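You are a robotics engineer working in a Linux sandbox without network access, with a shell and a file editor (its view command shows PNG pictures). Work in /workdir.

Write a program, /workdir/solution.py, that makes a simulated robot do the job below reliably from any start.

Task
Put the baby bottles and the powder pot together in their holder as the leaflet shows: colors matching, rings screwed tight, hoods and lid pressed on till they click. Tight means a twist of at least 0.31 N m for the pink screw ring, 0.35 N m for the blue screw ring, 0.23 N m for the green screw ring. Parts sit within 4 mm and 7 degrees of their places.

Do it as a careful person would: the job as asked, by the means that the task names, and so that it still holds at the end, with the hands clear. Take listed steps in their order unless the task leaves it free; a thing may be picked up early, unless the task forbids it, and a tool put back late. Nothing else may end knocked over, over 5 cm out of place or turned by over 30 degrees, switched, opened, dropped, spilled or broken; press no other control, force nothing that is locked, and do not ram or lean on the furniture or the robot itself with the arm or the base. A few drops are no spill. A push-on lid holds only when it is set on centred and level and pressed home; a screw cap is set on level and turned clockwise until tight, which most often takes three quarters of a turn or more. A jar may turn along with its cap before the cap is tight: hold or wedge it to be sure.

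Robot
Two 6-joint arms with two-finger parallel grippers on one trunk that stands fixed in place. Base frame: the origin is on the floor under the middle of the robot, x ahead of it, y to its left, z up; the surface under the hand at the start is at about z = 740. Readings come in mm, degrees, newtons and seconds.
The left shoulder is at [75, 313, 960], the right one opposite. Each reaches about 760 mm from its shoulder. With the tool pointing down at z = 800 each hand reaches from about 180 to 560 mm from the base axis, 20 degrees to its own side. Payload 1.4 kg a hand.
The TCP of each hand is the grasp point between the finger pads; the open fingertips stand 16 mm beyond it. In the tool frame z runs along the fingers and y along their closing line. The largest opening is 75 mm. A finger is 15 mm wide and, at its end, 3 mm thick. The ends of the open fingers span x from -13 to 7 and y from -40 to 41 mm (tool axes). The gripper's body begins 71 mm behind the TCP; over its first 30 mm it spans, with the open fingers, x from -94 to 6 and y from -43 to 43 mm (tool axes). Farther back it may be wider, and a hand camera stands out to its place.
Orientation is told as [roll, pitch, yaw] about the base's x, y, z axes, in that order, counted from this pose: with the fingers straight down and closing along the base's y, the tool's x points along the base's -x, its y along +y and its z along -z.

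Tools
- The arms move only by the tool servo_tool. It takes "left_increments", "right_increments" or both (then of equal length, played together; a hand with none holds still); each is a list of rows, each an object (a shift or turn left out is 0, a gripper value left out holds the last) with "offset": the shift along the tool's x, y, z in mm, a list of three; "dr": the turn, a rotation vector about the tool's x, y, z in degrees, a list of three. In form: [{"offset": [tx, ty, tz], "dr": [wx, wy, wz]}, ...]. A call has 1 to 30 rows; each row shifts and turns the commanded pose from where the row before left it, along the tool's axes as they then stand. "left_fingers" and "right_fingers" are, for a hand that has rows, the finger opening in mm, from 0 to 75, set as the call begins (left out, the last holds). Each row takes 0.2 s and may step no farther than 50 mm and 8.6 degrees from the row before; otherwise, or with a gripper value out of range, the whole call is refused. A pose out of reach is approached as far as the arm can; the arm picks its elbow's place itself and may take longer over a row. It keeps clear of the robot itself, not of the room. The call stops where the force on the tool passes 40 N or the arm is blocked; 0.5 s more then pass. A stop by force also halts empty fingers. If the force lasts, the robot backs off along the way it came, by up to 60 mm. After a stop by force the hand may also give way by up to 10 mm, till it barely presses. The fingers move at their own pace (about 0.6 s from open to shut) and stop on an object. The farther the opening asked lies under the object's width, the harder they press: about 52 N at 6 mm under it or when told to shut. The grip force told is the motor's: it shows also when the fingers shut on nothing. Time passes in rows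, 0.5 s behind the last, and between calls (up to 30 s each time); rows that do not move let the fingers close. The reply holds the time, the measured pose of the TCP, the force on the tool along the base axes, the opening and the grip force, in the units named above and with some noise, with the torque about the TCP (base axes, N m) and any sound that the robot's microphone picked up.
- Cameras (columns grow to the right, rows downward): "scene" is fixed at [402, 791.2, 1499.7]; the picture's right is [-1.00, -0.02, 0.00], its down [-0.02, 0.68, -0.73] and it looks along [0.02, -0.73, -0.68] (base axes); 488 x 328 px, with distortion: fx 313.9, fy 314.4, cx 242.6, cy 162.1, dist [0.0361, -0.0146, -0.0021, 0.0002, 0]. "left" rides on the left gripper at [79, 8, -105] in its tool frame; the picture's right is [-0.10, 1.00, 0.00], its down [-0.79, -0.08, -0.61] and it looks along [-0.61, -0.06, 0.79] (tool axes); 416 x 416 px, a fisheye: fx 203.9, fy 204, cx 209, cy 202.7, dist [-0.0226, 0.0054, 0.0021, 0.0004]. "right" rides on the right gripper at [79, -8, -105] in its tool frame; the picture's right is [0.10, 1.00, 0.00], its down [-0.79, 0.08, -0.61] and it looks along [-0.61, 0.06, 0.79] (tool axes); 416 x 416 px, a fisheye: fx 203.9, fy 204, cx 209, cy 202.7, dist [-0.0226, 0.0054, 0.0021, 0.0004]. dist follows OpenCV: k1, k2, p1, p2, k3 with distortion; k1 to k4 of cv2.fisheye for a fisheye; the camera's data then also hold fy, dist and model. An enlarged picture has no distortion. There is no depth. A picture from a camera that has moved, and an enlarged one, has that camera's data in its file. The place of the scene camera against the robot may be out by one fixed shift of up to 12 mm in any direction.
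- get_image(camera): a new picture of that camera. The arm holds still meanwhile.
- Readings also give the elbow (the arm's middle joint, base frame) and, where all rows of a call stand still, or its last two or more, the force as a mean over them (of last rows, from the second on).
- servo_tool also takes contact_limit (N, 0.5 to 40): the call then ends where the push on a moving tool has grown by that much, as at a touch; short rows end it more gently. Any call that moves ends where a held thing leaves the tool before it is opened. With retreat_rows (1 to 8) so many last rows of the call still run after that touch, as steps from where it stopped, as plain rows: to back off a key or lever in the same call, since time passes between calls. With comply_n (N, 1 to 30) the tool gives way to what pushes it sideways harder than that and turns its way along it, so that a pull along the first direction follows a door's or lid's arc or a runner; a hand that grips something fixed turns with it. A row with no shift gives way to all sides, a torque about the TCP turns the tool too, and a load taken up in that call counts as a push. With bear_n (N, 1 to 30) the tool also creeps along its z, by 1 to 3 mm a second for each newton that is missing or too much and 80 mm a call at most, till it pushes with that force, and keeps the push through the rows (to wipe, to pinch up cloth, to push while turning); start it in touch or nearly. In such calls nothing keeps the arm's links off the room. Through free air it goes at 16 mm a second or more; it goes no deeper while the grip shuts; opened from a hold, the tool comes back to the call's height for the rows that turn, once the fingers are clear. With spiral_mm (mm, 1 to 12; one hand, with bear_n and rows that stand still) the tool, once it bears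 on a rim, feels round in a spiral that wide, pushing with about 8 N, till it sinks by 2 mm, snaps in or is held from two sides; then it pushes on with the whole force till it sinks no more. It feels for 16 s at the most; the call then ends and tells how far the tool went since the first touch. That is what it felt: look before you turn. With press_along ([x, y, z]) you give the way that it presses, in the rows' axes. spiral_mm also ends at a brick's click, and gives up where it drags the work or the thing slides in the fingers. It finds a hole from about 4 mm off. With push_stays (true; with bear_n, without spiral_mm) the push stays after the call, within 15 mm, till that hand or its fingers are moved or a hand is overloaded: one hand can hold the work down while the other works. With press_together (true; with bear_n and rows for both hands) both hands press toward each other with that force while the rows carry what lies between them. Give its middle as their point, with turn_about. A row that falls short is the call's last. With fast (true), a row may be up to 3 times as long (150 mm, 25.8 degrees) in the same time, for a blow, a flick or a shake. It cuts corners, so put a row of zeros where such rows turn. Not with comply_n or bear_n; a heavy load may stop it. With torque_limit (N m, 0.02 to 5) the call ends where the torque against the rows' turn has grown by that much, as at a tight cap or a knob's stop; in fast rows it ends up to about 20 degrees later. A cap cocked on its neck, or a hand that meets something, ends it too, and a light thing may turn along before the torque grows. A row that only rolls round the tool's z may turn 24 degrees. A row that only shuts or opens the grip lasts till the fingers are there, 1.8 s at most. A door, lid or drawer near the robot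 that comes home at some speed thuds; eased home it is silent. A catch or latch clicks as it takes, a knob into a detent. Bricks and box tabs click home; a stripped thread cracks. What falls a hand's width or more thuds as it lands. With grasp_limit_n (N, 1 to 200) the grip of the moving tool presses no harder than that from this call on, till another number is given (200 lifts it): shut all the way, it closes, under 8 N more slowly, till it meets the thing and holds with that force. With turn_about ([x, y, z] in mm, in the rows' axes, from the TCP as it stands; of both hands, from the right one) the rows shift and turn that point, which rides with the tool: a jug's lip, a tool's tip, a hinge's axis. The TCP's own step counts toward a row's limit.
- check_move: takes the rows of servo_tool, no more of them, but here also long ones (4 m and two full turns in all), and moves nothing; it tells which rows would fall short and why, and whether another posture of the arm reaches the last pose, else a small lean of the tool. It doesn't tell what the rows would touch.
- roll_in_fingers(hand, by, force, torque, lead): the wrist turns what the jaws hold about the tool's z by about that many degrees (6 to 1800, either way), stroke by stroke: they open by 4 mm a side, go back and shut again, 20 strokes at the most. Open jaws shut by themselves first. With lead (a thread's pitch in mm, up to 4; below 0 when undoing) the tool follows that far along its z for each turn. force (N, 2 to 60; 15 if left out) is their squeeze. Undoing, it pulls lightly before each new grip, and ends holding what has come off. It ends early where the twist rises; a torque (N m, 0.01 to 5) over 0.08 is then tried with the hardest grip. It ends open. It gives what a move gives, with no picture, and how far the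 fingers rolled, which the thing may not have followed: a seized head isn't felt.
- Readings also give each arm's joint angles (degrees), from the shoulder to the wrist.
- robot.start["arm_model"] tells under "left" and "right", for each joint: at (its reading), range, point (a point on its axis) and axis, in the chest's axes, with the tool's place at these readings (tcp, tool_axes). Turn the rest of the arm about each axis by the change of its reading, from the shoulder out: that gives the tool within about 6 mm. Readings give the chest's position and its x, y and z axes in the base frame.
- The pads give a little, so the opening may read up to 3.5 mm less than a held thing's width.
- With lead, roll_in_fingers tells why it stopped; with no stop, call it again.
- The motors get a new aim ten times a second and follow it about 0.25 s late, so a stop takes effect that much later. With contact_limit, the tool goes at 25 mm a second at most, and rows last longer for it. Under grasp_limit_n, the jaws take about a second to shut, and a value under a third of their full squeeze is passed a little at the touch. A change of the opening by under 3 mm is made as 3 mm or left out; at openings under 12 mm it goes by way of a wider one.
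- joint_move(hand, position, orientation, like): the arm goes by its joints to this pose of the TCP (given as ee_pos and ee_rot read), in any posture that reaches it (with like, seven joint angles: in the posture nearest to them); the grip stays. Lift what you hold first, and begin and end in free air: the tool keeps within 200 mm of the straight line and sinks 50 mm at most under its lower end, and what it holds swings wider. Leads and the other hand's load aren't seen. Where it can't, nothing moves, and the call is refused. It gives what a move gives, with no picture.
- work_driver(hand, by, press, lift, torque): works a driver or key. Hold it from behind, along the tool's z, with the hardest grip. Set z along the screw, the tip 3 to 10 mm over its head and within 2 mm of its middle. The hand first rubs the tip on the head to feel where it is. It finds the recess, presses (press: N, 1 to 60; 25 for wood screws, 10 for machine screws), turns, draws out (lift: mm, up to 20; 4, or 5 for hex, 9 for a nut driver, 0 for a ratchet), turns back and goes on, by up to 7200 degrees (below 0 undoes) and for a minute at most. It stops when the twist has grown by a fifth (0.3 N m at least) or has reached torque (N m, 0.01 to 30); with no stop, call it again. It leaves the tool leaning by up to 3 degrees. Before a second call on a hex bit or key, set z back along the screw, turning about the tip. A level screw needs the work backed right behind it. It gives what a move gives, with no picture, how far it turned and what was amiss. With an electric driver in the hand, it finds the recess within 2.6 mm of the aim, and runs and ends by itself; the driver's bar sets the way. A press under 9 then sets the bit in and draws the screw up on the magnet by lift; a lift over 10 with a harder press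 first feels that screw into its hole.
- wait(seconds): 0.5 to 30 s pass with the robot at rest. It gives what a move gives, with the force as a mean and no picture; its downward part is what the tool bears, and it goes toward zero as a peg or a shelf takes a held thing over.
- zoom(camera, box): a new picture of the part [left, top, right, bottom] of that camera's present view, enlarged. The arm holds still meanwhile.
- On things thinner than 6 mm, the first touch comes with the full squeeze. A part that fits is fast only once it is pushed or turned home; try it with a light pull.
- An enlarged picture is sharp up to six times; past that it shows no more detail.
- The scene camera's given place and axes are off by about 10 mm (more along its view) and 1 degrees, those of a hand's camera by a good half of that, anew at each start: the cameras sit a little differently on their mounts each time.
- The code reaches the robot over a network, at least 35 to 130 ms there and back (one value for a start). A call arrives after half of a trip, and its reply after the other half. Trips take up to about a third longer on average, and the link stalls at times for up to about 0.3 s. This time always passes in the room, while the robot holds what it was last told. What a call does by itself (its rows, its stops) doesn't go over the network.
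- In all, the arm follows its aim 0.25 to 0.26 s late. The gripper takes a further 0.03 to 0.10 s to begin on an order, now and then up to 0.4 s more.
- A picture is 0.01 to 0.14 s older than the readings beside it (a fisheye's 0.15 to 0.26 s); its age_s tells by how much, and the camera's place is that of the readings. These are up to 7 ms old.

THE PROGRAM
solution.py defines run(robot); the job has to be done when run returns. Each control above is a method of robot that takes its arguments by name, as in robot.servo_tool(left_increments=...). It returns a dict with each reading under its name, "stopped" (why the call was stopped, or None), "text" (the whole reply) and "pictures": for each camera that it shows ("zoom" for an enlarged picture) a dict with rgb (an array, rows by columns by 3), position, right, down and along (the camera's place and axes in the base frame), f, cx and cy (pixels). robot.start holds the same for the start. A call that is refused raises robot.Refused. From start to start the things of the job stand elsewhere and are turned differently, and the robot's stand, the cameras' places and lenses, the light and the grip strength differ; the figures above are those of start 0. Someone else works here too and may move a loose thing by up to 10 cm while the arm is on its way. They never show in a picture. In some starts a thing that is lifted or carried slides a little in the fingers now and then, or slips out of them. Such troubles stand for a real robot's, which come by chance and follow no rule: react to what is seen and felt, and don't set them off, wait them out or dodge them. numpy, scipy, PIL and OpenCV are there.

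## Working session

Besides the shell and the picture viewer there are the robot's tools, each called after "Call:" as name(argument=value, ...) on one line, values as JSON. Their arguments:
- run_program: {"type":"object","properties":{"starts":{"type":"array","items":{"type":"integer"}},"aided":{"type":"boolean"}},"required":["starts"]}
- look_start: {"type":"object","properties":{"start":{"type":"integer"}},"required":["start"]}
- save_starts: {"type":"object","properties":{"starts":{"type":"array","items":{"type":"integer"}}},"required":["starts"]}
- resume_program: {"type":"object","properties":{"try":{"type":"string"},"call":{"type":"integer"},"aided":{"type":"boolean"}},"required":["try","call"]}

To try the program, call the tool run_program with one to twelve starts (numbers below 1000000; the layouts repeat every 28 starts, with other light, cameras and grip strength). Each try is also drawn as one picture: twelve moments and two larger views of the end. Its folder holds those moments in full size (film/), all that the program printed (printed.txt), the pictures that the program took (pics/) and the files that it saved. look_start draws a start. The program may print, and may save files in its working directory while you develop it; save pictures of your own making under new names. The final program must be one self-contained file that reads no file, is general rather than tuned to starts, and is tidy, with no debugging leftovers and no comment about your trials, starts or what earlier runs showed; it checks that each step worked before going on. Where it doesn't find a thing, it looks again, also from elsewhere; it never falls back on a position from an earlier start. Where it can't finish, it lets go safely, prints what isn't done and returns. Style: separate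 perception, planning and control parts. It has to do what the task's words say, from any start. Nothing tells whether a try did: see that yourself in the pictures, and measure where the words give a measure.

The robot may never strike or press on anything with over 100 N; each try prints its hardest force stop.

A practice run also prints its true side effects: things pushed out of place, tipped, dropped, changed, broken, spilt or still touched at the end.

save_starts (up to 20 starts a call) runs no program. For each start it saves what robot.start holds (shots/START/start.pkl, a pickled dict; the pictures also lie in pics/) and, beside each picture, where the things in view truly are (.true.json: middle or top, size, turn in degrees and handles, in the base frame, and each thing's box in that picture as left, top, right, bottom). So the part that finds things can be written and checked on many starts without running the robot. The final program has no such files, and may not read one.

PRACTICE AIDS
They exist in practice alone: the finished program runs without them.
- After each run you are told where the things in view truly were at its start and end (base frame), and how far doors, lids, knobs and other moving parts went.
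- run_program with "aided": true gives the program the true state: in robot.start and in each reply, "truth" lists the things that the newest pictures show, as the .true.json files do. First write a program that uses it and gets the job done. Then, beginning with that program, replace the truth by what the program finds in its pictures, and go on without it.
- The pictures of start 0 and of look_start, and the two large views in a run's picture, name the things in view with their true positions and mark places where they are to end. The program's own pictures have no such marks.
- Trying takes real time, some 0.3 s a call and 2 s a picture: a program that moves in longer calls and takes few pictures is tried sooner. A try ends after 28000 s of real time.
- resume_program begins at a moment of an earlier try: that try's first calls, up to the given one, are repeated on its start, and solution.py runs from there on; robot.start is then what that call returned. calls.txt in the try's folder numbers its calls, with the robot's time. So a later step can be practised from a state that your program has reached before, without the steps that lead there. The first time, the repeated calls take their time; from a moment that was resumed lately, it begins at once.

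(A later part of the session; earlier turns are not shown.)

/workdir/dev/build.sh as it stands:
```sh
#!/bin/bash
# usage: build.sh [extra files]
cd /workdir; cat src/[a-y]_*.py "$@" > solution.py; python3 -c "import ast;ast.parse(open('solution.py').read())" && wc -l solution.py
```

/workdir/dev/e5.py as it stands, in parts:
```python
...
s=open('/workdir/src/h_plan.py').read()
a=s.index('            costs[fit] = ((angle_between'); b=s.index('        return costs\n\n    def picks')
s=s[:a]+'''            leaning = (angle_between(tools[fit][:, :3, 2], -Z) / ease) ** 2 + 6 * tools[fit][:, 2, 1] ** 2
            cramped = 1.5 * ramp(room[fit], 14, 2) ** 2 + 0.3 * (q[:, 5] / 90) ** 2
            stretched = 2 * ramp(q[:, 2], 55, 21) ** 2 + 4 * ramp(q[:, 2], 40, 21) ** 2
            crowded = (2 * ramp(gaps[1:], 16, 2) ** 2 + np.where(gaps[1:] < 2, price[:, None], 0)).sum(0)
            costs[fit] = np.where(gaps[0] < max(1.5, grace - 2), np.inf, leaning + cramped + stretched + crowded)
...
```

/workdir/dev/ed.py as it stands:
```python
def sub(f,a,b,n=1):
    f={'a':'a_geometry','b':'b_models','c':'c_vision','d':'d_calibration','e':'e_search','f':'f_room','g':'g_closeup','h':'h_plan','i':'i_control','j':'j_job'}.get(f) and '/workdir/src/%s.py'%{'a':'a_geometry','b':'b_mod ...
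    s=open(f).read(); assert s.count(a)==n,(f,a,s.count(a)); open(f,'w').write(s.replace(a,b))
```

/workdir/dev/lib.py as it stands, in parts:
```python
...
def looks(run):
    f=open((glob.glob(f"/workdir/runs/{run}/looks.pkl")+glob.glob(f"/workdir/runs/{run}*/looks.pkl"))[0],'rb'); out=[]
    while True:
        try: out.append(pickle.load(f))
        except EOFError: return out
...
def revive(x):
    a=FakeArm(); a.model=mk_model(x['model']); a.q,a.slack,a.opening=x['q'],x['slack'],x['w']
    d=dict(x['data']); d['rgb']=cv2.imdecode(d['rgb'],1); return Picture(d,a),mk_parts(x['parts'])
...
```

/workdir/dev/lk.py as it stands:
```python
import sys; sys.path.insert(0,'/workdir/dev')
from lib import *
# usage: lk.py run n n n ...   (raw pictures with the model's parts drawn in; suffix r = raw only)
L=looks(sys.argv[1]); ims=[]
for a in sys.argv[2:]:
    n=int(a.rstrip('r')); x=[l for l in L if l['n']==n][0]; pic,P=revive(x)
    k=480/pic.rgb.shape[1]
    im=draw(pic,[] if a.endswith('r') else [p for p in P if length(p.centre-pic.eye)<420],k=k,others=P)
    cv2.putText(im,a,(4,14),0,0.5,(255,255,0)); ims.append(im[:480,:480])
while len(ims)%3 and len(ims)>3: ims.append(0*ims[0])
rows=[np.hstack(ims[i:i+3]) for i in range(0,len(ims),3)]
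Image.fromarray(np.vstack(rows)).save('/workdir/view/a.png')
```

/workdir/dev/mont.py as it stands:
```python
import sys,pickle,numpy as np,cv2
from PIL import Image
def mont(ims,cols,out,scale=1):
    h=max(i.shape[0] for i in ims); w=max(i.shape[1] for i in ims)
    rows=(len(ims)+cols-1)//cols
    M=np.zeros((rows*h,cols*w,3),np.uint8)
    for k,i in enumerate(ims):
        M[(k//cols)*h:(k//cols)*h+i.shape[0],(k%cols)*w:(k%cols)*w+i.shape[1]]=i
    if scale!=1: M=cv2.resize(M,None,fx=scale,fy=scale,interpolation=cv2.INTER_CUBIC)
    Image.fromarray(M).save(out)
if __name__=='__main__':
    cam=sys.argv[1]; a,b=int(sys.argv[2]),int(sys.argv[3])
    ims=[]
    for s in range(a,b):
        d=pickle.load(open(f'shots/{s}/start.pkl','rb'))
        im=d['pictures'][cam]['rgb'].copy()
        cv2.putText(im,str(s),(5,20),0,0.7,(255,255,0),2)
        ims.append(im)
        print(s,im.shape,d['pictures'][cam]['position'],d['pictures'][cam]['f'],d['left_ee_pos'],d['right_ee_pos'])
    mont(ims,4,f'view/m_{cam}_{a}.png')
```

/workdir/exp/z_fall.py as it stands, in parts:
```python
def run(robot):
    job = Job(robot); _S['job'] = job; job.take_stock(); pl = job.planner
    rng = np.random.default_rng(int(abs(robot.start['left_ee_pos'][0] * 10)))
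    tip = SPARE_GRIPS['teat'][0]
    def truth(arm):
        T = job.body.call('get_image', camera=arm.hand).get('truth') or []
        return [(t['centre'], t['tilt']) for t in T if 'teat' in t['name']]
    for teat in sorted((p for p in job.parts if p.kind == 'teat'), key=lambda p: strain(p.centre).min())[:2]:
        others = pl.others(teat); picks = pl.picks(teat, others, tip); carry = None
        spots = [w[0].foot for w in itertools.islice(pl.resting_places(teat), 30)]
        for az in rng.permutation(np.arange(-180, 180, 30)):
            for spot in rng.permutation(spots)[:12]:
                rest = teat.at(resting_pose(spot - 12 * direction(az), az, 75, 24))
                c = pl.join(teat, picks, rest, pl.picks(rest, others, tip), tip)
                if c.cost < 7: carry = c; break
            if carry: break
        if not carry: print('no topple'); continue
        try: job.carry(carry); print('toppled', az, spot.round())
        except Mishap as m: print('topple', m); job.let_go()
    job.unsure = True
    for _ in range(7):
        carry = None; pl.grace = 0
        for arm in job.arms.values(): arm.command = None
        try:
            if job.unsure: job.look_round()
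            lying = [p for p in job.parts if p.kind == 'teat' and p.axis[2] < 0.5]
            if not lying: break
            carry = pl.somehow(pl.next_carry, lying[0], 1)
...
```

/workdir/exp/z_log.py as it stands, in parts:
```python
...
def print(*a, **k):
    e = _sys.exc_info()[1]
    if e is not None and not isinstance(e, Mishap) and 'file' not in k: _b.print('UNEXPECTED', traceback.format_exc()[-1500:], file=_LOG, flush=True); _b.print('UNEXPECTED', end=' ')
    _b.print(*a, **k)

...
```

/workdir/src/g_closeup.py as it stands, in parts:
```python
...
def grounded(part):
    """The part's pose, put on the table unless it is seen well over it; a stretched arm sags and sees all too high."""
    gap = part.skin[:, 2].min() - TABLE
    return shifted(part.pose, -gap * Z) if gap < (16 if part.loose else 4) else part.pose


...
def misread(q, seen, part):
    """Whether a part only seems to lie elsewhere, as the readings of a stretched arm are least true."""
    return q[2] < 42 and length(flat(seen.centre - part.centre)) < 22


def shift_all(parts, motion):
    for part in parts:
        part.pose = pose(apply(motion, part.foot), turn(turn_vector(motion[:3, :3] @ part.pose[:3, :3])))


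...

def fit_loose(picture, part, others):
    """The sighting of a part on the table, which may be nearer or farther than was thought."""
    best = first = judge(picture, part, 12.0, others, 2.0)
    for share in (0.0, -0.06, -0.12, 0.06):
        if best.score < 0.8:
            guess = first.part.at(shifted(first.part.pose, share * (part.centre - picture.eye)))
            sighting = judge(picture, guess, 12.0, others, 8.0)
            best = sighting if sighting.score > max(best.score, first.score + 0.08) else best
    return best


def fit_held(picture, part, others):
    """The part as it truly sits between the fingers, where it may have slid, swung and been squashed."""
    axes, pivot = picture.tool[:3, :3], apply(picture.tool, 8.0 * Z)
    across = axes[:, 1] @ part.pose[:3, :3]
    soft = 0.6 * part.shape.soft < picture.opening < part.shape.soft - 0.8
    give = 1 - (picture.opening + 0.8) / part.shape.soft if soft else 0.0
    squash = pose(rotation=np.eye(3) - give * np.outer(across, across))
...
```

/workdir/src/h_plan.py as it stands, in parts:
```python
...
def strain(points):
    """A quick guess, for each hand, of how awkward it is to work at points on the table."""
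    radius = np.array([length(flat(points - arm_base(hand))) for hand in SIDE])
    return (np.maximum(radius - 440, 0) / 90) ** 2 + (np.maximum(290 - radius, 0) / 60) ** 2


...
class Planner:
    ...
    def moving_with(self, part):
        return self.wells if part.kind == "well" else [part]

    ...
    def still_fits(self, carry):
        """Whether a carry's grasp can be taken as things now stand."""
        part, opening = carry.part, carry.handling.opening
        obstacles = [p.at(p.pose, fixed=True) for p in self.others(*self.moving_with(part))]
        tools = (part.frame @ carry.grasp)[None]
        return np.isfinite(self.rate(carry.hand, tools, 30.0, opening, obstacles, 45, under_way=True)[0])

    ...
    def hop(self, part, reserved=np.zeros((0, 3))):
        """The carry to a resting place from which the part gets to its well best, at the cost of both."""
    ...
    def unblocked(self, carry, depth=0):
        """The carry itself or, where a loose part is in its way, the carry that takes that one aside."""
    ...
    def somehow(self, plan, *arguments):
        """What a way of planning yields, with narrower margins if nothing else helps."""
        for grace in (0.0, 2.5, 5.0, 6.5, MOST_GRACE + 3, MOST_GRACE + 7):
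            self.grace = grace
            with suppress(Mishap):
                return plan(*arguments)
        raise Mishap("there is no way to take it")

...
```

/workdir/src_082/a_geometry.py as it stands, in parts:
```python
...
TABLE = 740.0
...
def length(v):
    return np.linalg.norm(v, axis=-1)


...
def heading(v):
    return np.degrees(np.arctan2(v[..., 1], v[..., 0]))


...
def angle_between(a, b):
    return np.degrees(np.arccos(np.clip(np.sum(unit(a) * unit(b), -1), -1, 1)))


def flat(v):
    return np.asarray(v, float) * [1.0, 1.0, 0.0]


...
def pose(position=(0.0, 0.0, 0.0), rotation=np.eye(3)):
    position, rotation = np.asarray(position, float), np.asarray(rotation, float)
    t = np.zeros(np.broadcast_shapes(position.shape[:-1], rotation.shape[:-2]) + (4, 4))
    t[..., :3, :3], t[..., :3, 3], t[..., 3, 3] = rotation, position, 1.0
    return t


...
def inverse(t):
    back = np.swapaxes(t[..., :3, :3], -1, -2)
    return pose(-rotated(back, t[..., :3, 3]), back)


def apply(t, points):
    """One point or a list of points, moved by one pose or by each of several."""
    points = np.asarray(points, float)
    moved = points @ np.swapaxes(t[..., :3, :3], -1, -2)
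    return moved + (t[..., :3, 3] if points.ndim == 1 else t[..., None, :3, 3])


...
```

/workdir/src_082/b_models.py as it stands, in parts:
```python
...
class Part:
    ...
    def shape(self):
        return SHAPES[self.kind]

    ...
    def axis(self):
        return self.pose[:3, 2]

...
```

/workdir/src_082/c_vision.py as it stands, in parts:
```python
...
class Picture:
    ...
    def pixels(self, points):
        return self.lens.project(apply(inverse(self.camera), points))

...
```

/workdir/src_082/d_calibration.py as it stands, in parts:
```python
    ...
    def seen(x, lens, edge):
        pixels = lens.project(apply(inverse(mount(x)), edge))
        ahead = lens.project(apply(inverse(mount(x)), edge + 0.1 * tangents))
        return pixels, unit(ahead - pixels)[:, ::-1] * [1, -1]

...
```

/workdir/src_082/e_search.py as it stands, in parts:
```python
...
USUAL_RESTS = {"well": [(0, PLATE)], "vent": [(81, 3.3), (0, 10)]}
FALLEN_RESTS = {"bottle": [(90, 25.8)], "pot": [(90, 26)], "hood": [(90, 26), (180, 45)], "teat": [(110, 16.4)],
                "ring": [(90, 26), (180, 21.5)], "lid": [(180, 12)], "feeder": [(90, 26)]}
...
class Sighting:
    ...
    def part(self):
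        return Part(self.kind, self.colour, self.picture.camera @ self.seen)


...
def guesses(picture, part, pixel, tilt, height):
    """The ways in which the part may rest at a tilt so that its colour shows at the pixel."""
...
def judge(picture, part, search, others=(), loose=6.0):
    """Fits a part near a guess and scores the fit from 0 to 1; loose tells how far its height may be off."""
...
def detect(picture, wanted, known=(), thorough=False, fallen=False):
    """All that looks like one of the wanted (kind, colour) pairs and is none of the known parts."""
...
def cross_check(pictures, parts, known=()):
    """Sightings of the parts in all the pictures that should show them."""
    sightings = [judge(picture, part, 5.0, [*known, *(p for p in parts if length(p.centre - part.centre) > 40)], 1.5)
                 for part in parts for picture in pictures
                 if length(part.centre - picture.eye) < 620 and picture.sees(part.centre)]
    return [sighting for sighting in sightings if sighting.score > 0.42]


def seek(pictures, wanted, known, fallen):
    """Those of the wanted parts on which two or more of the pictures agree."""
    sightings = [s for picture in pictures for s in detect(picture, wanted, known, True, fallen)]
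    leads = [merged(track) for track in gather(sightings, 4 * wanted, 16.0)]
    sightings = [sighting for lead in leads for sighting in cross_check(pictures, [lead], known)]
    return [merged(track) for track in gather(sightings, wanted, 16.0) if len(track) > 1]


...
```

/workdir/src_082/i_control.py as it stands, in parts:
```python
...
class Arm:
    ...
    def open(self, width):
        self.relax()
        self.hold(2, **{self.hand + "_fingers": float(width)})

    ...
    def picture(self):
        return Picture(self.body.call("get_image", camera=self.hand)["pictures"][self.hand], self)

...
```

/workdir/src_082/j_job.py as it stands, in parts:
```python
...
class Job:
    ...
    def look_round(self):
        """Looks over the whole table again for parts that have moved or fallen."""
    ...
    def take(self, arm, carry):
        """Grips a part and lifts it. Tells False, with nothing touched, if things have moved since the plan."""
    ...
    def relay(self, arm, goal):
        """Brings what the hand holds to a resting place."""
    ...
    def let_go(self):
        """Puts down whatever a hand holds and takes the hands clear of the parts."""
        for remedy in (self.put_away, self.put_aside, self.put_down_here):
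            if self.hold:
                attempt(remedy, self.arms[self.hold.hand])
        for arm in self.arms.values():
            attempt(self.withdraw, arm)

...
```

```bash
cd /workdir && python3 dev/lk.py 083_start18 50 51 53r 54r 56 58r; cat src/c_vision.py
```

```text
# =============================================================================
# Perception: pictures, colours and the fitting of shapes
# =============================================================================

# Hue and its tolerance, and the saturations at which a colour begins and ends. They are measured in
# log-chroma about grey, after the table's wood has been brought to its usual tint.
WOOD_TINT = np.array([0.19, -0.30])
COLOURS = {"pink": (14, 30, 0.24, 9), "blue": (143, 22, 0.25, 9), "teal": (191, 20, 0.28, 9),
           "green": (232, 22, 0.28, 9), "yellow": (283, 14, 0.62, 9), "amber": (298, 11, 0.53, 0.95)}


def log_chroma(rgb):
    logs = np.log(rgb + 4.0)
    return np.stack([logs[..., 0] - logs[..., 1], logs[..., 2] - logs[..., 1]], -1)


def sample(image, pixels):
    pixels = np.asarray(pixels, np.float32)
    rows = pixels.reshape(len(pixels), -1, 2)
    values = cv2.remap(image, rows[..., 0], rows[..., 1], cv2.INTER_LINEAR, borderMode=cv2.BORDER_REPLICATE)
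    return values.reshape(pixels.shape[:-1] + image.shape[2:])


def occluded(eye, points, bodies):
    """Which points lie behind one of the bodies, given with their poses."""
    covered, rays = np.zeros(len(points), bool), unit(points - eye)
    for body, place in bodies:
        local = inverse(place)
        own_eye = apply(local, eye)
        near = ~covered & (length(np.cross(rays @ place[:3, :3], body.middle - own_eye)) < body.span)
        if near.any():
            covered[near] = body.hit(own_eye, apply(local, points[near]) - own_eye)[0] < 0.997
    return covered


class Lens:
    def __init__(self, data):
        self.focal = np.array([data["f"], data.get("fy", data["f"])], float)
        self.middle = np.array([data["cx"], data["cy"]], float)
        self.fisheye = data.get("model") == "fisheye"
        self.dist = np.array(data["dist"][:4], float) if self.fisheye else np.zeros(4)
        self.size = np.array(data["rgb"].shape[1::-1], float)

    def bent(self, angle):
        return angle * (1 + np.polyval(self.dist[::-1], angle ** 2) * angle ** 2)

    def project(self, v):
        if self.fisheye:
            plane = unit(v[..., :2]) * self.bent(np.arctan2(length(v[..., :2]), v[..., 2]))[..., None]
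        else:
            plane = v[..., :2] / np.maximum(v[..., 2:], 1e-3)
        return plane * self.focal + self.middle

    def rays(self, pixels):
        plane = (np.asarray(pixels, float) - self.middle) / self.focal
        if not self.fisheye:
            return unit(np.concatenate([plane, np.ones_like(plane[..., :1])], -1))
        angle = seen = np.minimum(length(plane), 1.6)[..., None]
        for _ in range(4):
            angle = angle + seen - self.bent(angle)
        return np.concatenate([unit(plane) * np.sin(angle), np.cos(angle)], -1)

    def covers(self, pixels, margin=3.0):
        inside = np.all((pixels >= margin) & (pixels <= self.size - 1 - margin), -1)
        return inside & (length(pixels - self.middle) < 222 - margin) if self.fisheye else inside


class Picture:
    """A hand camera's picture with its lens, its colour maps and the arm's state when it was taken."""

    def __init__(self, data, arm):
        self.lens, self.model, self.q, self.slack = Lens(data), arm.model, arm.q, arm.slack
        self.rgb = cv2.GaussianBlur(data["rgb"].astype(np.float32), (0, 0), 0.7)
        self.opening, self.gripper = arm.opening, gripper_blocks(arm.opening)
        self.maps, self.shows_faint = {}, False
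        self.locate()

    def locate(self):
        self.tool = self.model.tool(self.q, self.slack)
        self.camera = self.tool @ self.model.mount
        self.eye = self.camera[:3, 3]

    def pixel_size(self, point):
        return length(point - self.eye) / self.lens.focal[0]

    def pixels(self, points):
        return self.lens.project(apply(inverse(self.camera), points))

    def rays(self, pixels):
        return self.lens.rays(pixels) @ self.camera[:3, :3].T

    def on_level(self, pixels, z):
        rays = self.rays(pixels)
        return self.eye + rays * ((z - self.eye[2]) / np.minimum(rays[..., 2:], -1e-3))

    def paint(self, part):
        return self.colour(part.colour, part.shape.vivid)

    def painted(self, shape):
        return shape.painted | shape.faint if self.shows_faint else shape.painted

    def colour(self, name, vivid=1.0):
        """How much each pixel looks like the colour, from 0 to 1."""
        if (name, vivid) not in self.maps:
            chroma = log_chroma(self.rgb) - self.model.tint + WOOD_TINT
            strength, light = length(chroma), self.rgb.max(-1)
            if name == "wood":
                match = ramp(length(chroma - WOOD_TINT), 0.15, 0.08)
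            elif name == "cream":
                match = ramp(length(chroma - 0.45 * WOOD_TINT), 0.16, 0.08) * ramp(light, 55, 75)
            elif name == "grey":
                match = ramp(strength, 0.4, 0.25)
            else:
                hue, spread, low, high = COLOURS[name]
                match = ramp(np.abs(wrap(heading(chroma) - hue)), 1.4 * spread, 0.7 * spread)
                match *= ramp(strength / vivid - low, -0.09, 0.09) * ramp(strength - high, 0.09, -0.09)
                match *= ramp(light, 25, 45)
            self.maps[name, vivid] = match.astype(np.float32)
        return self.maps[name, vivid]

    def hidden(self, points, others=()):
        """Which points lie behind the gripper or behind one of the given parts."""
        return occluded(self.eye, points, [(b, self.tool) for b in self.gripper] + [(p.shape, p.pose) for p in others])

    def grid(self, step):
        columns, rows = (np.arange(step / 2 - 0.5, size, step) for size in self.lens.size)
        return np.stack(np.meshgrid(columns, rows), -1)

    def open_view(self, parts=()):
        """A mask of the pixels that show neither the gripper nor one of the parts."""
        pixels = self.grid(4)
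        blocked = self.hidden(self.eye + 900.0 * self.rays(pixels.reshape(-1, 2))).reshape(pixels.shape[:2])
        blocked = ndimage.binary_dilation(blocked | ~self.lens.covers(pixels)).astype(np.uint8)
        blocked = cv2.resize(blocked, self.rgb.shape[1::-1], interpolation=cv2.INTER_NEAREST)
        for part in parts:
            if self.sees(part.centre, -30):
                hull = cv2.convexHull(np.round(self.pixels(part.skin)).astype(np.int32))
                cv2.fillConvexPoly(blocked, hull, 1)
                cv2.polylines(blocked, [hull], True, 1, int(8 / self.pixel_size(part.centre)) + 1)
        return blocked == 0

    def sees(self, point, margin=3.0):
        return (point - self.eye) @ self.camera[:3, 2] > 10 and self.lens.covers(self.pixels(point), margin)


@dataclass
class Outline:
    """Edge points of a part as a picture should show them."""
    points: np.ndarray
    pixels: np.ndarray
    normals: np.ndarray
    coloured: np.ndarray
    share: float


@dataclass
class Fit:
    """The motion that lays parts on a picture, how well their edges then agree, how much of them shows and how
    unlikely the motion was."""
    motion: np.ndarray
    quality: float = 0.0
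    share: float = 0.0
    surprise: float = 0.0


def outline(picture, part, others=()):
    """The visible edges; the normal of a colour edge points away from the colour."""
    shape, local = part.shape, np.linalg.inv(part.pose)
    eye = apply(local, picture.eye)
    points, tangents = shape.edges(eye, max(2.5 * picture.pixel_size(part.centre), 1.6))
    world = apply(part.pose, points)
    pixels = picture.pixels(world)
    normals = unit(picture.pixels(apply(part.pose, points + 0.1 * tangents)) - pixels)[:, ::-1] * [1, -1]
    sight = points - eye
    reach, _ = shape.hit(eye, sight * (1 - 1.0 / length(sight))[:, None])
    paint, face = [], []
    for sign in (-1, 1):
        t, segment = shape.hit(eye, picture.rays(pixels + 1.6 * sign * normals) @ local[:3, :3].T)
        paint.append(np.isfinite(t) & picture.painted(shape)[segment])
        face.append(np.where(np.isfinite(t), segment, -1))
    normals[paint[1] & ~paint[0]] *= -1
    own = (reach > 1) & (face[0] != face[1])
    shown = own & picture.lens.covers(pixels)
    shown[shown] = ~picture.hidden(world[shown], others)
    return Outline(world[shown], pixels[shown], normals[shown], (paint[0] != paint[1])[shown],
                   shown.sum() / max(own.sum(), 1))


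def best_shift(picture, edges, reach):
    """The shift in the picture that best lays the colour edges of (part, outline) pairs on the colours' borders."""
    step = max(1.0, reach / 14)
    line = np.arange(-reach, reach + 0.01, step)
    shifts = np.stack(np.meshgrid(line, line), -1).reshape(-1, 1, 2)
    pick = slice(None, None, sum(edge.coloured.sum() for _, edge in edges) // 100 + 1)
    scores = []
    for part, edge in edges:
        if edge.coloured.any():
            pixels, gap = edge.pixels[edge.coloured][pick], max(1.5, step) * edge.normals[edge.coloured][pick]
            match = picture.paint(part)
            scores.append(sample(match, shifts + pixels - gap) - sample(match, shifts + pixels + gap))
    return shifts[np.argmax(np.hstack(scores).mean(1) - 0.05 * length(shifts[:, 0]) / reach), 0]


def find_edges(picture, part, edge, reach):
    """For each model point: how far along its normal the picture's edge lies, and how clear it is."""
    offsets = np.arange(-np.ceil(reach) - 2.5, np.ceil(reach) + 2.6, 0.5)
    line = edge.pixels[:, None] + offsets[:, None] * edge.normals[:, None]
    rgb, match = sample(picture.rgb, line), sample(picture.paint(part), line)
    change = length(rgb[:, 6:-4] - rgb[:, 4:-6]) / (rgb.mean((1, 2))[:, None] + 15)
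    border = np.clip(match[:, :-10] - match[:, 10:], 0, 1)
    offsets = offsets[5:-5]
    gate = np.where(edge.coloured[:, None], 0.15 + border, 1.0)
    score = np.sqrt(change) * gate * np.exp(-0.5 * (offsets / (1.2 * reach)) ** 2)
    score[:, 1:-1] *= (change[:, 1:-1] >= change[:, :-2]) & (change[:, 1:-1] >= change[:, 2:])
    best = score[:, 1:-1].argmax(1) + 1
    rows = np.arange(len(best))
    before, peak, after = (change[rows, best + k] for k in (-1, 0, 1))
    fine = np.clip(0.5 * (before - after) / np.minimum(before - 2 * peak + after, -1e-6), -1, 1)
    clear = ramp(peak, 0.015, 0.06) * (score[rows, best] > 0)
    trust = np.where(edge.coloured, 0.2 + 0.8 * ramp(border[rows, best], 0, 0.5), 0.5)
    return offsets[best] + 0.5 * fine, clear * trust


def fit_edges(picture, parts, search, spread, tilt=0.0, others=(), axes=np.eye(3), pivot=None):
    """Fits parts, as one rigid body, to the picture's edges, from a guess that is off by up to search mm.

    spread and tilt tell how far the body may shift along each of the axes and turn about them, at the pivot.
    """
    doubts = (np.maximum(np.broadcast_to(v, 3), 1e-3) for v in (spread, tilt))
    prior = block_diag(*(axes @ np.diag(doubt ** -2.0) @ axes.T for doubt in doubts))
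    pivot = np.mean([part.centre for part in parts], 0) if pivot is None else pivot
    pixel = picture.pixel_size(pivot)
    state = np.zeros(6)

    def motion():
        return shifted(turned(pose(), turn(state[3:]), pivot), state[:3])

    def visible_edges():
        now = [part.at(motion() @ part.pose) for part in parts]
        edges = [(part, outline(picture, part, [*others, *(p for p in now if p is not part)])) for part in now]
        return [(part, edge) for part, edge in edges if len(edge.points)]

    edges = visible_edges()
    if search > 2.5 * pixel and sum(edge.coloured.sum() for _, edge in edges) >= 8:
        wanted = picture.rays(picture.pixels(pivot) + best_shift(picture, edges, search / pixel))
        across = (np.eye(3) - np.outer(wanted, wanted)) / 0.05
        state[:3] = np.linalg.solve(across + prior[:3, :3], across @ (picture.eye - pivot))
    for reach in np.geomspace(max(3.0, min(search, 3.5) / pixel), 2.0, 5):
        edges = visible_edges()
        if sum(len(edge.points) for _, edge in edges) < 12:
            return Fit(pose())
        found = [find_edges(picture, part, edge, reach) for part, edge in edges]
        offset, clear = (np.concatenate(column) for column in zip(*found))
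        points, pixels, normals, coloured = (np.concatenate([getattr(edge, key) for _, edge in edges])
                                             for key in ("points", "pixels", "normals", "coloured"))
        slope = np.stack([np.sum((picture.pixels(points + 0.1 * a) - pixels) * normals, 1) / 0.1
                          for a in np.eye(3)], 1)
        slope, step = np.c_[slope, np.radians(1.0) * np.cross(points - pivot - state[:3], slope)], np.zeros(6)
        for width in (reach, 0.6 * reach, 0.4 * reach, 0.4 * reach):
            miss = offset - slope @ step
            weight = clear / (1 + (miss / width) ** 2) ** 2 * min(1.0, 60 / len(clear)) / 0.5 ** 2
            normal = slope.T @ (weight[:, None] * slope)
            step = np.linalg.solve(normal + prior, slope.T @ (weight * offset) - prior @ state)
        state += step
    close = np.abs(offset - slope @ step) < max(0.8, 0.4 / pixel)
    judged = coloured if coloured.sum() >= 8 else np.ones(len(close), bool)
    quality = float(np.mean((clear * close)[judged]))
    return Fit(motion(), quality, max(edge.share for _, edge in edges), state @ prior @ state)


def fit_parts(picture, parts, *settings):
    """Fits the parts' edges. From close by, faint faces may or may not show their colour; the better reading counts."""
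    either, options = any(part.shape.faint.any() and picture.pixel_size(part.centre) < 1.0 for part in parts), []
    for picture.shows_faint in (False, True)[:1 + either]:
        options.append((fit_edges(picture, parts, *settings), picture.shows_faint))
    fit, picture.shows_faint = max(options, key=lambda option: option[0].quality - 0.015 * option[0].surprise)
    return fit


def overlap(picture, part, others=()):
    """How well the colour fills the part's painted faces, and only those, from 0 to 1."""
    shape, local = part.shape, np.linalg.inv(part.pose)
    corners = picture.pixels(apply(part.pose, box([-shape.radius, shape.radius], [-shape.radius, shape.radius],
                                                  [0, shape.height])))
    lines = np.linspace(corners.min(0) - 2, corners.max(0) + 2, 40 if shape.height > 90 else 26)
    pixels = np.stack(np.meshgrid(*lines.T), -1).reshape(-1, 2)
    rays = picture.rays(pixels)
    t, segment = shape.hit(apply(local, picture.eye), rays @ local[:3, :3].T)
    on = np.isfinite(t)
    points = picture.eye + rays * np.where(on, t - 0.5, length(part.centre - picture.eye) + 60)[:, None]
    shown = picture.lens.covers(pixels) & ~picture.hidden(points, others)
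    painted = on & picture.painted(shape)[segment]
    if (painted & shown).sum() < 6:
        return 0.0
    match = sample(picture.paint(part), pixels[:, None])[:, 0] * shown
    stray = match[~painted] * np.where(on[~painted], 0.3, 1.0)
    return float(match[painted].sum() / ((painted & shown).sum() + stray.sum()))
```

View /workdir/view/a.png

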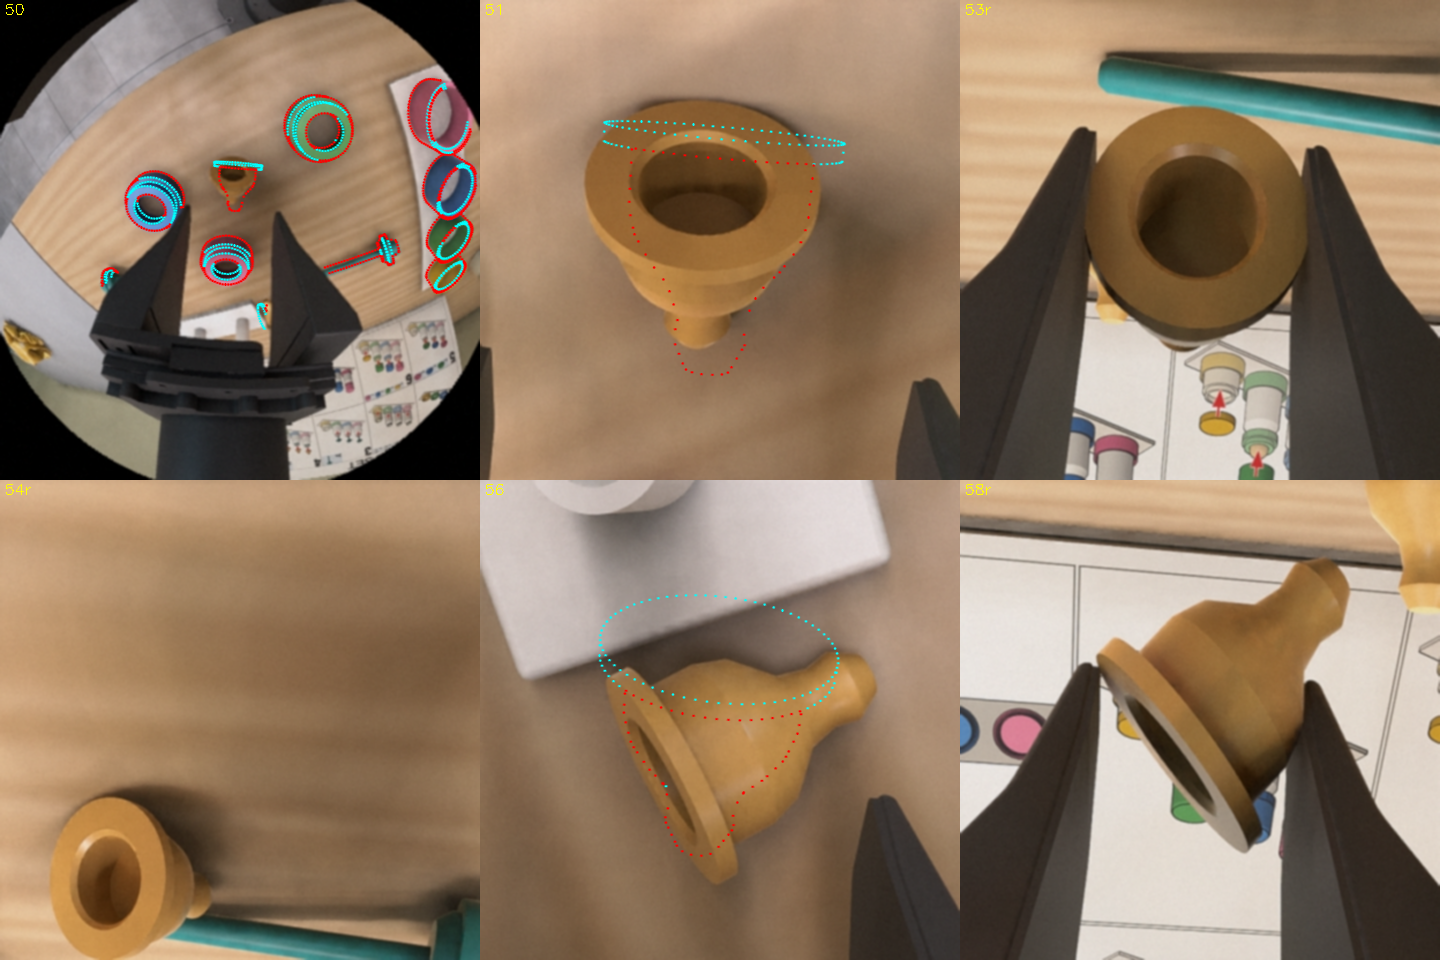

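```bash
cd /workdir/dev && cat > u2.py <<'E'
from lib import *
np.set_printoptions(precision=0,suppress=True,linewidth=200)
f=lambda p:'%s tilt %.0f az %.0f'%(apply(p.pose,18*Z),angle_between(p.axis,Z),heading(p.axis))
for run in sys.argv[1:]:
    L=looks(run); sv=[x for x in L if x['data'].get('model')=='fisheye' and x['w']<8][-20:]
    pics=[revive(x)[0] for x in sv]; P=revive(sv[-1])[1]
    T={tuple(t['centre']):t['tilt'] for x in sv for t in x['truth'] if 'teat' in t['name']}
    print(run,'truth',T)
    for p in P:
        if p.kind=='teat': print('  believed',f(p),sorted([round(s.score,2) for s in cross_check(pics,[p],[o for o in P if o is not p])])[::-1])
    known=[p for p in P if p.kind!='teat']; t=time.process_time()
    S=[s for pic in pics for s in detect(pic,[('teat','amber')],known,True,True)]
    for c in T:
        print('  near',c,[('%.2f'%s.score,int(angle_between(s.part.axis,Z)),int(heading(s.part.axis))) for s in sorted(S,key=lambda s:-s.score) if length(s.part.centre-c)<30][:14])
    for p in seek(pics,3*[('teat','amber')],known,True): print('  seek',f(p))
E
export OMP_NUM_THREADS=1; (timeout 240 python3 u2.py 083_start22 083_start20 083_start18 > o1.txt 2>&1 &  timeout 240 python3 u2.py 083_start23 083_start5 > o2.txt 2>&1; wait); cat o1.txt o2.txt
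```

```text
083_start22 truth {(475.0, -582.0, 758.0): 0, (316.0, -393.0, 751.0): 112, (337.0, -517.0, 751.0): 112}
  believed [ 371. -503.  762.] tilt 75 az -150 []
  believed [ 315. -379.  758.] tilt 0 az -99 [0.62, 0.61, 0.57, 0.55, 0.51, 0.49]
  believed [ 469. -579.  758.] tilt 0 az 7 [0.65, 0.64, 0.61, 0.6, 0.58]
  near (475.0, -582.0, 758.0) [('0.69', 0, -175), ('0.69', 109, -175), ('0.68', 112, -173), ('0.66', 112, 144), ('0.66', 112, 49), ('0.66', 112, 39), ('0.66', 112, -169), ('0.65', 111, 37), ('0.64', 0, 130), ('0.64', 0, -157), ('0.63', 0, -178), ('0.60', 112, -162), ('0.58', 109, 56), ('0.58', 111, -148)]
  near (316.0, -393.0, 751.0) [('0.78', 111, -55), ('0.78', 111, -57), ('0.77', 111, -44), ('0.76', 111, -58), ('0.69', 105, -44), ('0.69', 112, 82), ('0.66', 107, 73), ('0.65', 0, 112), ('0.64', 0, -96), ('0.61', 112, -175), ('0.60', 108, -51), ('0.59', 107, 73), ('0.58', 0, -37), ('0.58', 109, -175)]
  near (337.0, -517.0, 751.0) [('0.68', 111, -147), ('0.63', 108, -175), ('0.62', 108, 80), ('0.61', 0, -96), ('0.59', 113, 74), ('0.58', 110, 57), ('0.57', 111, 74), ('0.57', 111, 76), ('0.56', 0, 25), ('0.56', 111, 72), ('0.55', 113, 64), ('0.55', 114, 94), ('0.54', 106, 80), ('0.52', 108, 79)]
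  seek [ 475. -581.  747.] tilt 111 az -169
  seek [ 315. -392.  749.] tilt 108 az -51
  seek [ 351. -519.  745.] tilt 116 az 78
083_start20 truth {(244.0, -109.0, 758.0): 0, (363.0, -473.0, 751.0): 112, (317.0, -116.0, 751.0): 112}
  believed [ 356. -495.  762.] tilt 75 az 90 []
  believed [ 245. -109.  758.] tilt 0 az 0 [0.79, 0.77, 0.72, 0.68, 0.65, 0.61]
  believed [ 293. -147.  762.] tilt 74 az 1 []
  near (244.0, -109.0, 758.0) [('0.76', 0, 63), ('0.74', 0, -127), ('0.68', 0, -68), ('0.67', 0, 149), ('0.67', 108, 137), ('0.67', 115, 7), ('0.65', 113, 41), ('0.61', 108, -100), ('0.60', 110, 110), ('0.60', 108, 153), ('0.60', 110, 24), ('0.59', 0, -67), ('0.59', 112, -75), ('0.59', 109, 146)]
  near (363.0, -473.0, 751.0) [('0.68', 109, 90), ('0.67', 112, 95), ('0.67', 109, 92), ('0.67', 113, 95), ('0.67', 109, 91), ('0.66', 108, -41), ('0.61', 110, -29), ('0.61', 0, 102), ('0.61', 111, 91), ('0.60', 109, -144), ('0.59', 111, 76), ('0.58', 0, -139), ('0.57', 109, -146), ('0.56', 110, 77)]
  near (317.0, -116.0, 751.0) [('0.71', 111, -103), ('0.71', 105, -99), ('0.70', 108, -104), ('0.70', 107, -104), ('0.70', 105, -107), ('0.69', 108, -107), ('0.67', 105, -108), ('0.65', 103, 14), ('0.63', 109, -124), ('0.61', 108, -107), ('0.60', 110, -104), ('0.60', 110, -107), ('0.60', 107, 20), ('0.60', 107, 29)]
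  seek [ 244. -109.  755.] tilt 0 az 0
  seek [ 366. -478.  747.] tilt 111 az 91
  seek [ 318. -115.  750.] tilt 108 az -105
083_start18 truth {(310.0, -336.0, 751.0): 112, (556.0, -297.0, 758.0): 0, (484.0, -368.0, 751.0): 112}
  believed [ 299. -327.  762.] tilt 75 az -30 [0.71, 0.68, 0.6, 0.6]
  believed [ 550. -304.  758.] tilt 0 az 9 [0.87, 0.85, 0.84, 0.77, 0.77, 0.72, 0.66, 0.62, 0.6]
  believed [ 487. -350.  762.] tilt 75 az -150 []
  near (310.0, -336.0, 751.0) [('0.71', 111, -28), ('0.70', 109, -156), ('0.70', 113, 130), ('0.69', 109, -156), ('0.69', 115, -31), ('0.68', 111, -158), ('0.66', 0, 30), ('0.66', 111, -29), ('0.66', 0, -87), ('0.65', 0, -124), ('0.64', 109, -150), ('0.64', 0, 126), ('0.63', 107, 94), ('0.63', 109, 97)]
  near (556.0, -297.0, 758.0) [('0.86', 0, 26), ('0.86', 0, -73), ('0.84', 0, -104), ('0.76', 0, 7), ('0.76', 0, -145), ('0.76', 0, 142), ('0.73', 108, 122), ('0.71', 110, 125), ('0.71', 109, 76), ('0.71', 111, -168), ('0.70', 114, 78), ('0.69', 110, 120), ('0.68', 111, -132), ('0.68', 107, -129)]
  near (484.0, -368.0, 751.0) [('0.66', 110, 63), ('0.62', 105, -166), ('0.62', 110, 64), ('0.60', 108, 55), ('0.60', 108, -170), ('0.57', 0, -89), ('0.54', 111, 15), ('0.54', 106, -173), ('0.53', 109, -154), ('0.51', 107, 67), ('0.51', 114, -35), ('0.51', 110, -46), ('0.51', 0, 90), ('0.50', 110, -161)]
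  seek [ 554. -302.  759.] tilt 0 az 0
  seek [ 300. -336.  749.] tilt 105 az -151
  seek [ 492. -371.  751.] tilt 108 az 63
083_start23 truth {(401.0, -430.0, 751.0): 112, (394.0, 61.0, 758.0): 0, (327.0, -415.0, 758.0): 0}
  believed [392.  58. 758.] tilt 0 az 120 [0.86, 0.75, 0.73, 0.71, 0.7, 0.69, 0.68, 0.66, 0.6, 0.59, 0.58]
  believed [ 324. -417.  758.] tilt 0 az 0 [0.83, 0.8, 0.76, 0.75, 0.62, 0.61]
  believed [ 443. -437.  762.] tilt 75 az -150 []
  near (401.0, -430.0, 751.0) [('0.69', 110, -23), ('0.68', 109, 178), ('0.67', 110, -23), ('0.66', 111, -154), ('0.63', 110, 91), ('0.63', 110, -155), ('0.60', 111, 81), ('0.59', 112, -146), ('0.59', 112, 69), ('0.59', 112, -152), ('0.58', 111, 95), ('0.57', 0, -171), ('0.57', 111, 82), ('0.57', 0, 173)]
  near (394.0, 61.0, 758.0) [('0.86', 0, 117), ('0.78', 0, 38), ('0.75', 0, -104), ('0.73', 113, -154), ('0.72', 0, 45), ('0.72', 110, -166), ('0.72', 112, -144), ('0.72', 106, -153), ('0.71', 112, -60), ('0.70', 0, 32), ('0.70', 108, -140), ('0.69', 0, -137), ('0.69', 106, -151), ('0.68', 110, -139)]
  near (327.0, -415.0, 758.0) [('0.84', 0, 170), ('0.78', 0, -60), ('0.77', 0, 46), ('0.66', 108, 151), ('0.65', 0, -10), ('0.63', 109, 154), ('0.62', 111, 68), ('0.62', 110, 121), ('0.62', 109, 29), ('0.59', 0, -93), ('0.58', 109, 74), ('0.58', 109, 137), ('0.58', 109, 171), ('0.57', 111, 115)]
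  seek [394.  60. 755.] tilt 0 az 0
  seek [ 324. -418.  754.] tilt 0 az 0
  seek [ 402. -429.  749.] tilt 108 az -155
083_start5 truth {(460.0, -361.0, 751.0): 112, (465.0, -479.0, 758.0): 0, (417.0, 168.0, 751.0): 112}
  believed [378. 202. 762.] tilt 75 az -1 []
  believed [ 396. -305.  762.] tilt 75 az -30 []
  believed [ 462. -473.  758.] tilt 0 az 41 [0.87, 0.77, 0.77, 0.76, 0.75, 0.72, 0.67]
  near (460.0, -361.0, 751.0) [('0.78', 112, 105), ('0.74', 105, 116), ('0.73', 108, 97), ('0.72', 106, 124), ('0.71', 102, 105), ('0.70', 108, 97), ('0.67', 108, 95), ('0.65', 108, -129), ('0.65', 112, -128), ('0.65', 105, 95), ('0.64', 108, 113), ('0.64', 113, -125), ('0.61', 0, -101), ('0.61', 103, 102)]
  near (465.0, -479.0, 758.0) [('0.83', 0, 144), ('0.78', 0, 163), ('0.77', 0, 132), ('0.76', 0, -136), ('0.76', 0, 84), ('0.73', 0, -113), ('0.68', 112, -173), ('0.67', 106, 35), ('0.66', 109, 60), ('0.66', 0, 63), ('0.65', 111, 88), ('0.65', 112, -141), ('0.65', 109, 133), ('0.64', 112, 90)]
  near (417.0, 168.0, 751.0) [('0.83', 112, 72), ('0.83', 113, 71), ('0.80', 112, 75), ('0.75', 114, 76), ('0.75', 114, 73), ('0.74', 111, 79), ('0.72', 111, 77), ('0.71', 0, 24), ('0.70', 108, 79), ('0.70', 113, 67), ('0.70', 109, 82), ('0.70', 107, 77), ('0.69', 110, -152), ('0.69', 112, -155)]
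  seek [ 466. -478.  757.] tilt 0 az 0
  seek [417. 164. 749.] tilt 113 az 73
  seek [ 464. -362.  748.] tilt 107 az 105
```

```bash
cd /workdir/dev && cat > e97.py <<'E'
from ed import sub
sub('g','''def fit_loose(picture, part, others):
    """The sighting of a part on the table, which may be nearer or farther than was thought."""
    best = first = judge(picture, part, 12.0, others, 2.0)
''','''def fit_loose(picture, part, others):
    """The sighting of a part on the table. Only from close by does a teat show if it stands, or which way it lies."""
    best = fit_distance(picture, part, others)
    if part.kind == "teat" and best.score < 0.8:
        pixel = picture.pixels(apply(best.part.pose, part.shape.mark))
        ways = [judge(picture, guess, 16.0, others, 4.0) for rest in [(0, 0)] + FALLEN_RESTS["teat"]
                for guess in guesses(picture, part, pixel, *rest)]
        ways.sort(key=lambda sighting: -sighting.score)
        other = max((fit_distance(picture, way.part, others) for way in ways[:3]), key=lambda sighting: sighting.score)
        best = other if other.score > best.score + 0.1 else best
    return best


def fit_distance(picture, part, others):
    """The sighting of a part that may be nearer or farther than was thought."""
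    best = first = judge(picture, part, 12.0, others, 2.0)
''')
sub('e','"teat": [(110, 16.4)]','"teat": [(112, 17.0)]')
E
PYTHONPATH=. python3 e97.py; cat > u3.py <<'E'
from lib import *
import re
np.set_printoptions(precision=0,suppress=True,linewidth=200)
f=lambda s:'%.2f %s tilt %.0f az %.0f'%(s.score,apply(s.part.pose,18*Z),angle_between(s.part.axis,Z),heading(s.part.axis)*(s.part.axis[2]<.9))
for run in sys.argv[1:]:
    log=open(f'/workdir/runs/{run}/log.txt').read(); N={}
    for n,sc,c in re.findall(r'judge pic(\d+) Sight ([\d.]+) amber teat@\[([^\]]*)\]',log): N.setdefault(int(n),[]).append((float(sc),np.array(c.split(),float)))
    N={n:v for n,v in N.items() if max(s for s,_ in v)<0.8}
    if not N: continue
    for x in looks(run):
        if x['n'] not in N: continue
        pic,P=revive(x); part=min((p for p in P if p.kind=='teat'),key=lambda p:length(p.centre-N[x['n']][0][1])); O=[p for p in P if p is not part]
        t=time.process_time(); a=fit_distance(pic,part,O); b=fit_loose(pic,part,O)
        T=[t for t in x['truth'] or [] if 'teat' in t['name']]; T=min(T,key=lambda t:length(t['centre']-part.centre),default=None)
        print(run,x['n'],f(a),'->',f(b) if b.score!=a.score else 'same',T and (T['centre'],T['tilt']),'t %.1f'%(time.process_time()-t),flush=True)
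E
grep -h "judge.*amber teat" ../runs/07[3-7]_*/log.txt | awk '{print $5,$7}' | sort | awk '{print int($2*10)/10}' | sort | uniq -c
export OMP_NUM_THREADS=1; (timeout 200 python3 u3.py 083_start18 $(cd ../runs; ls -d 077_*) > o1.txt 2>&1 &  timeout 200 python3 u3.py $(cd ../runs; ls -d 07[345]_*/log.txt | cut -d/ -f1) > o2.txt 2>&1; wait); cat o1.txt o2.txt
```

```text
     13 0.4
      7 0.5
      1 0.6
     16 0.7
     23 0.8
     78 0.9
083_start18 51 0.39 [ 302. -335.  759.] tilt 73 az -30 -> 0.97 [ 309. -339.  753.] tilt 112 az -30 ([310.0, -336.0, 751.0], 112) t 2.2
083_start18 54 0.58 [ 398. -301.  778.] tilt 0 az -0 -> 0.79 [ 424. -295.  753.] tilt 112 az 40 ([427.0, -292.0, 751.0], 112) t 2.8
083_start18 56 0.45 [ 491. -365.  751.] tilt 114 az 66 -> 0.87 [ 481. -372.  754.] tilt 114 az -172 ([484.0, -368.0, 751.0], 112) t 2.3
083_start18 59 0.44 [ 511. -342.  757.] tilt 0 az -0 -> 0.75 [ 493. -337.  755.] tilt 109 az 99 ([497.0, -334.0, 751.0], 112) t 2.5
077_start130 181 0.51 [ 405. -339.  766.] tilt 0 az -0 -> 0.80 [ 400. -345.  753.] tilt 112 az -128 ([405.0, -342.0, 751.0], 112) t 2.8
077_start130 183 0.41 [ 408. -338.  762.] tilt 0 az -0 -> 0.80 [ 401. -347.  754.] tilt 112 az -126 ([405.0, -343.0, 751.0], 112) t 2.9
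077_start130 185 0.46 [ 401. -337.  765.] tilt 0 az 0 -> 0.82 [ 396. -345.  755.] tilt 112 az -121 ([403.0, -342.0, 751.0], 112) t 2.1
077_start130 187 0.57 [ 404. -339.  767.] tilt 0 az -0 -> 0.85 [ 400. -346.  753.] tilt 114 az -120 ([406.0, -342.0, 751.0], 112) t 2.2
077_start136 233 0.74 [682.  40. 758.] tilt 0 az 0 -> same ([681.0, 39.0, 758.0], 0) t 2.8
074_start112 122 0.74 [ 723. -192.  763.] tilt 0 az 0 -> same ([720.0, -191.0, 758.0], 0) t 2.9
074_start126 120 0.78 [ 309. -256.  758.] tilt 0 az 0 -> same ([311.0, -256.0, 758.0], 0) t 2.9
```

```bash
cd /workdir/dev && cat > e98.py <<'E'
from ed import sub
sub('j','''        if not misread(arm.q, seen, part):
            shift_all(self.planner.moving_with(part), grounded(seen) @ inverse(part.pose))
        if not self.planner.still_fits(carry):
''','''        tumbled = part.kind == "teat" and angle_between(seen.axis, part.axis) > 25
        if tumbled or not misread(arm.q, seen, part):
            shift_all(self.planner.moving_with(part), grounded(seen) @ inverse(part.pose))
        if tumbled or not self.planner.still_fits(carry):
''')
E
PYTHONPATH=. python3 e98.py; cd ..; python3 - <<'E'
s=open('exp/z_fall.py').read()
s=s[:s.index('    job.unsure = True')]+'''    for p in job.parts:
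        if p.kind == 'teat' and p.axis[2] < 0.9: p.pose = pose(flat(p.centre) + TABLE * Z)
    job.unsure = True; good = []
    for _ in range(11):
        carry = None; pl.grace = 0
        for arm in job.arms.values(): arm.command = None
        try:
            if job.unsure: job.look_round()
            todo = [p for p in job.parts if p.kind == 'teat' and p not in good and p is not left_alone]
            if not todo: break
            teat = todo[0]; upright = teat.axis[2] > 0.9
            carry = pl.somehow(lambda: pl.unblocked(pl.hop(teat))); arm = job.arms[carry.hand]
            if not job.take(arm, carry): print('replan tilt %.0f' % angle_between(teat.axis, Z)); continue
            w = arm.opening; job.relay(arm, carry.goal)
            print(carry.part.kind, 'L', carry.lean, 'w', w, 'to tilt %.0f' % angle_between(carry.goal.axis, Z), 'true tilt', min(truth(arm) + [([0, 0, 0], '?')], key=lambda t: length(t[0] - carry.goal.centre))[1])
            if upright and carry.part is teat: good.append(teat)
        except Mishap as m:
            print('teat', carry and carry.lean, m); pl.failed += [carry] if carry else []; job.let_go()
            if not carry: good.append(teat)
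'''
s=s.replace("    for teat in sorted(","    left_alone = max((p for p in job.parts if p.kind == 'teat'), key=lambda p: strain(p.centre).min())\n    for teat in sorted(")
open('exp/z_fall.py','w').write(s)
E
dev/build.sh exp/z_log.py exp/z_fall.py
```

```text
3175 solution.py
```

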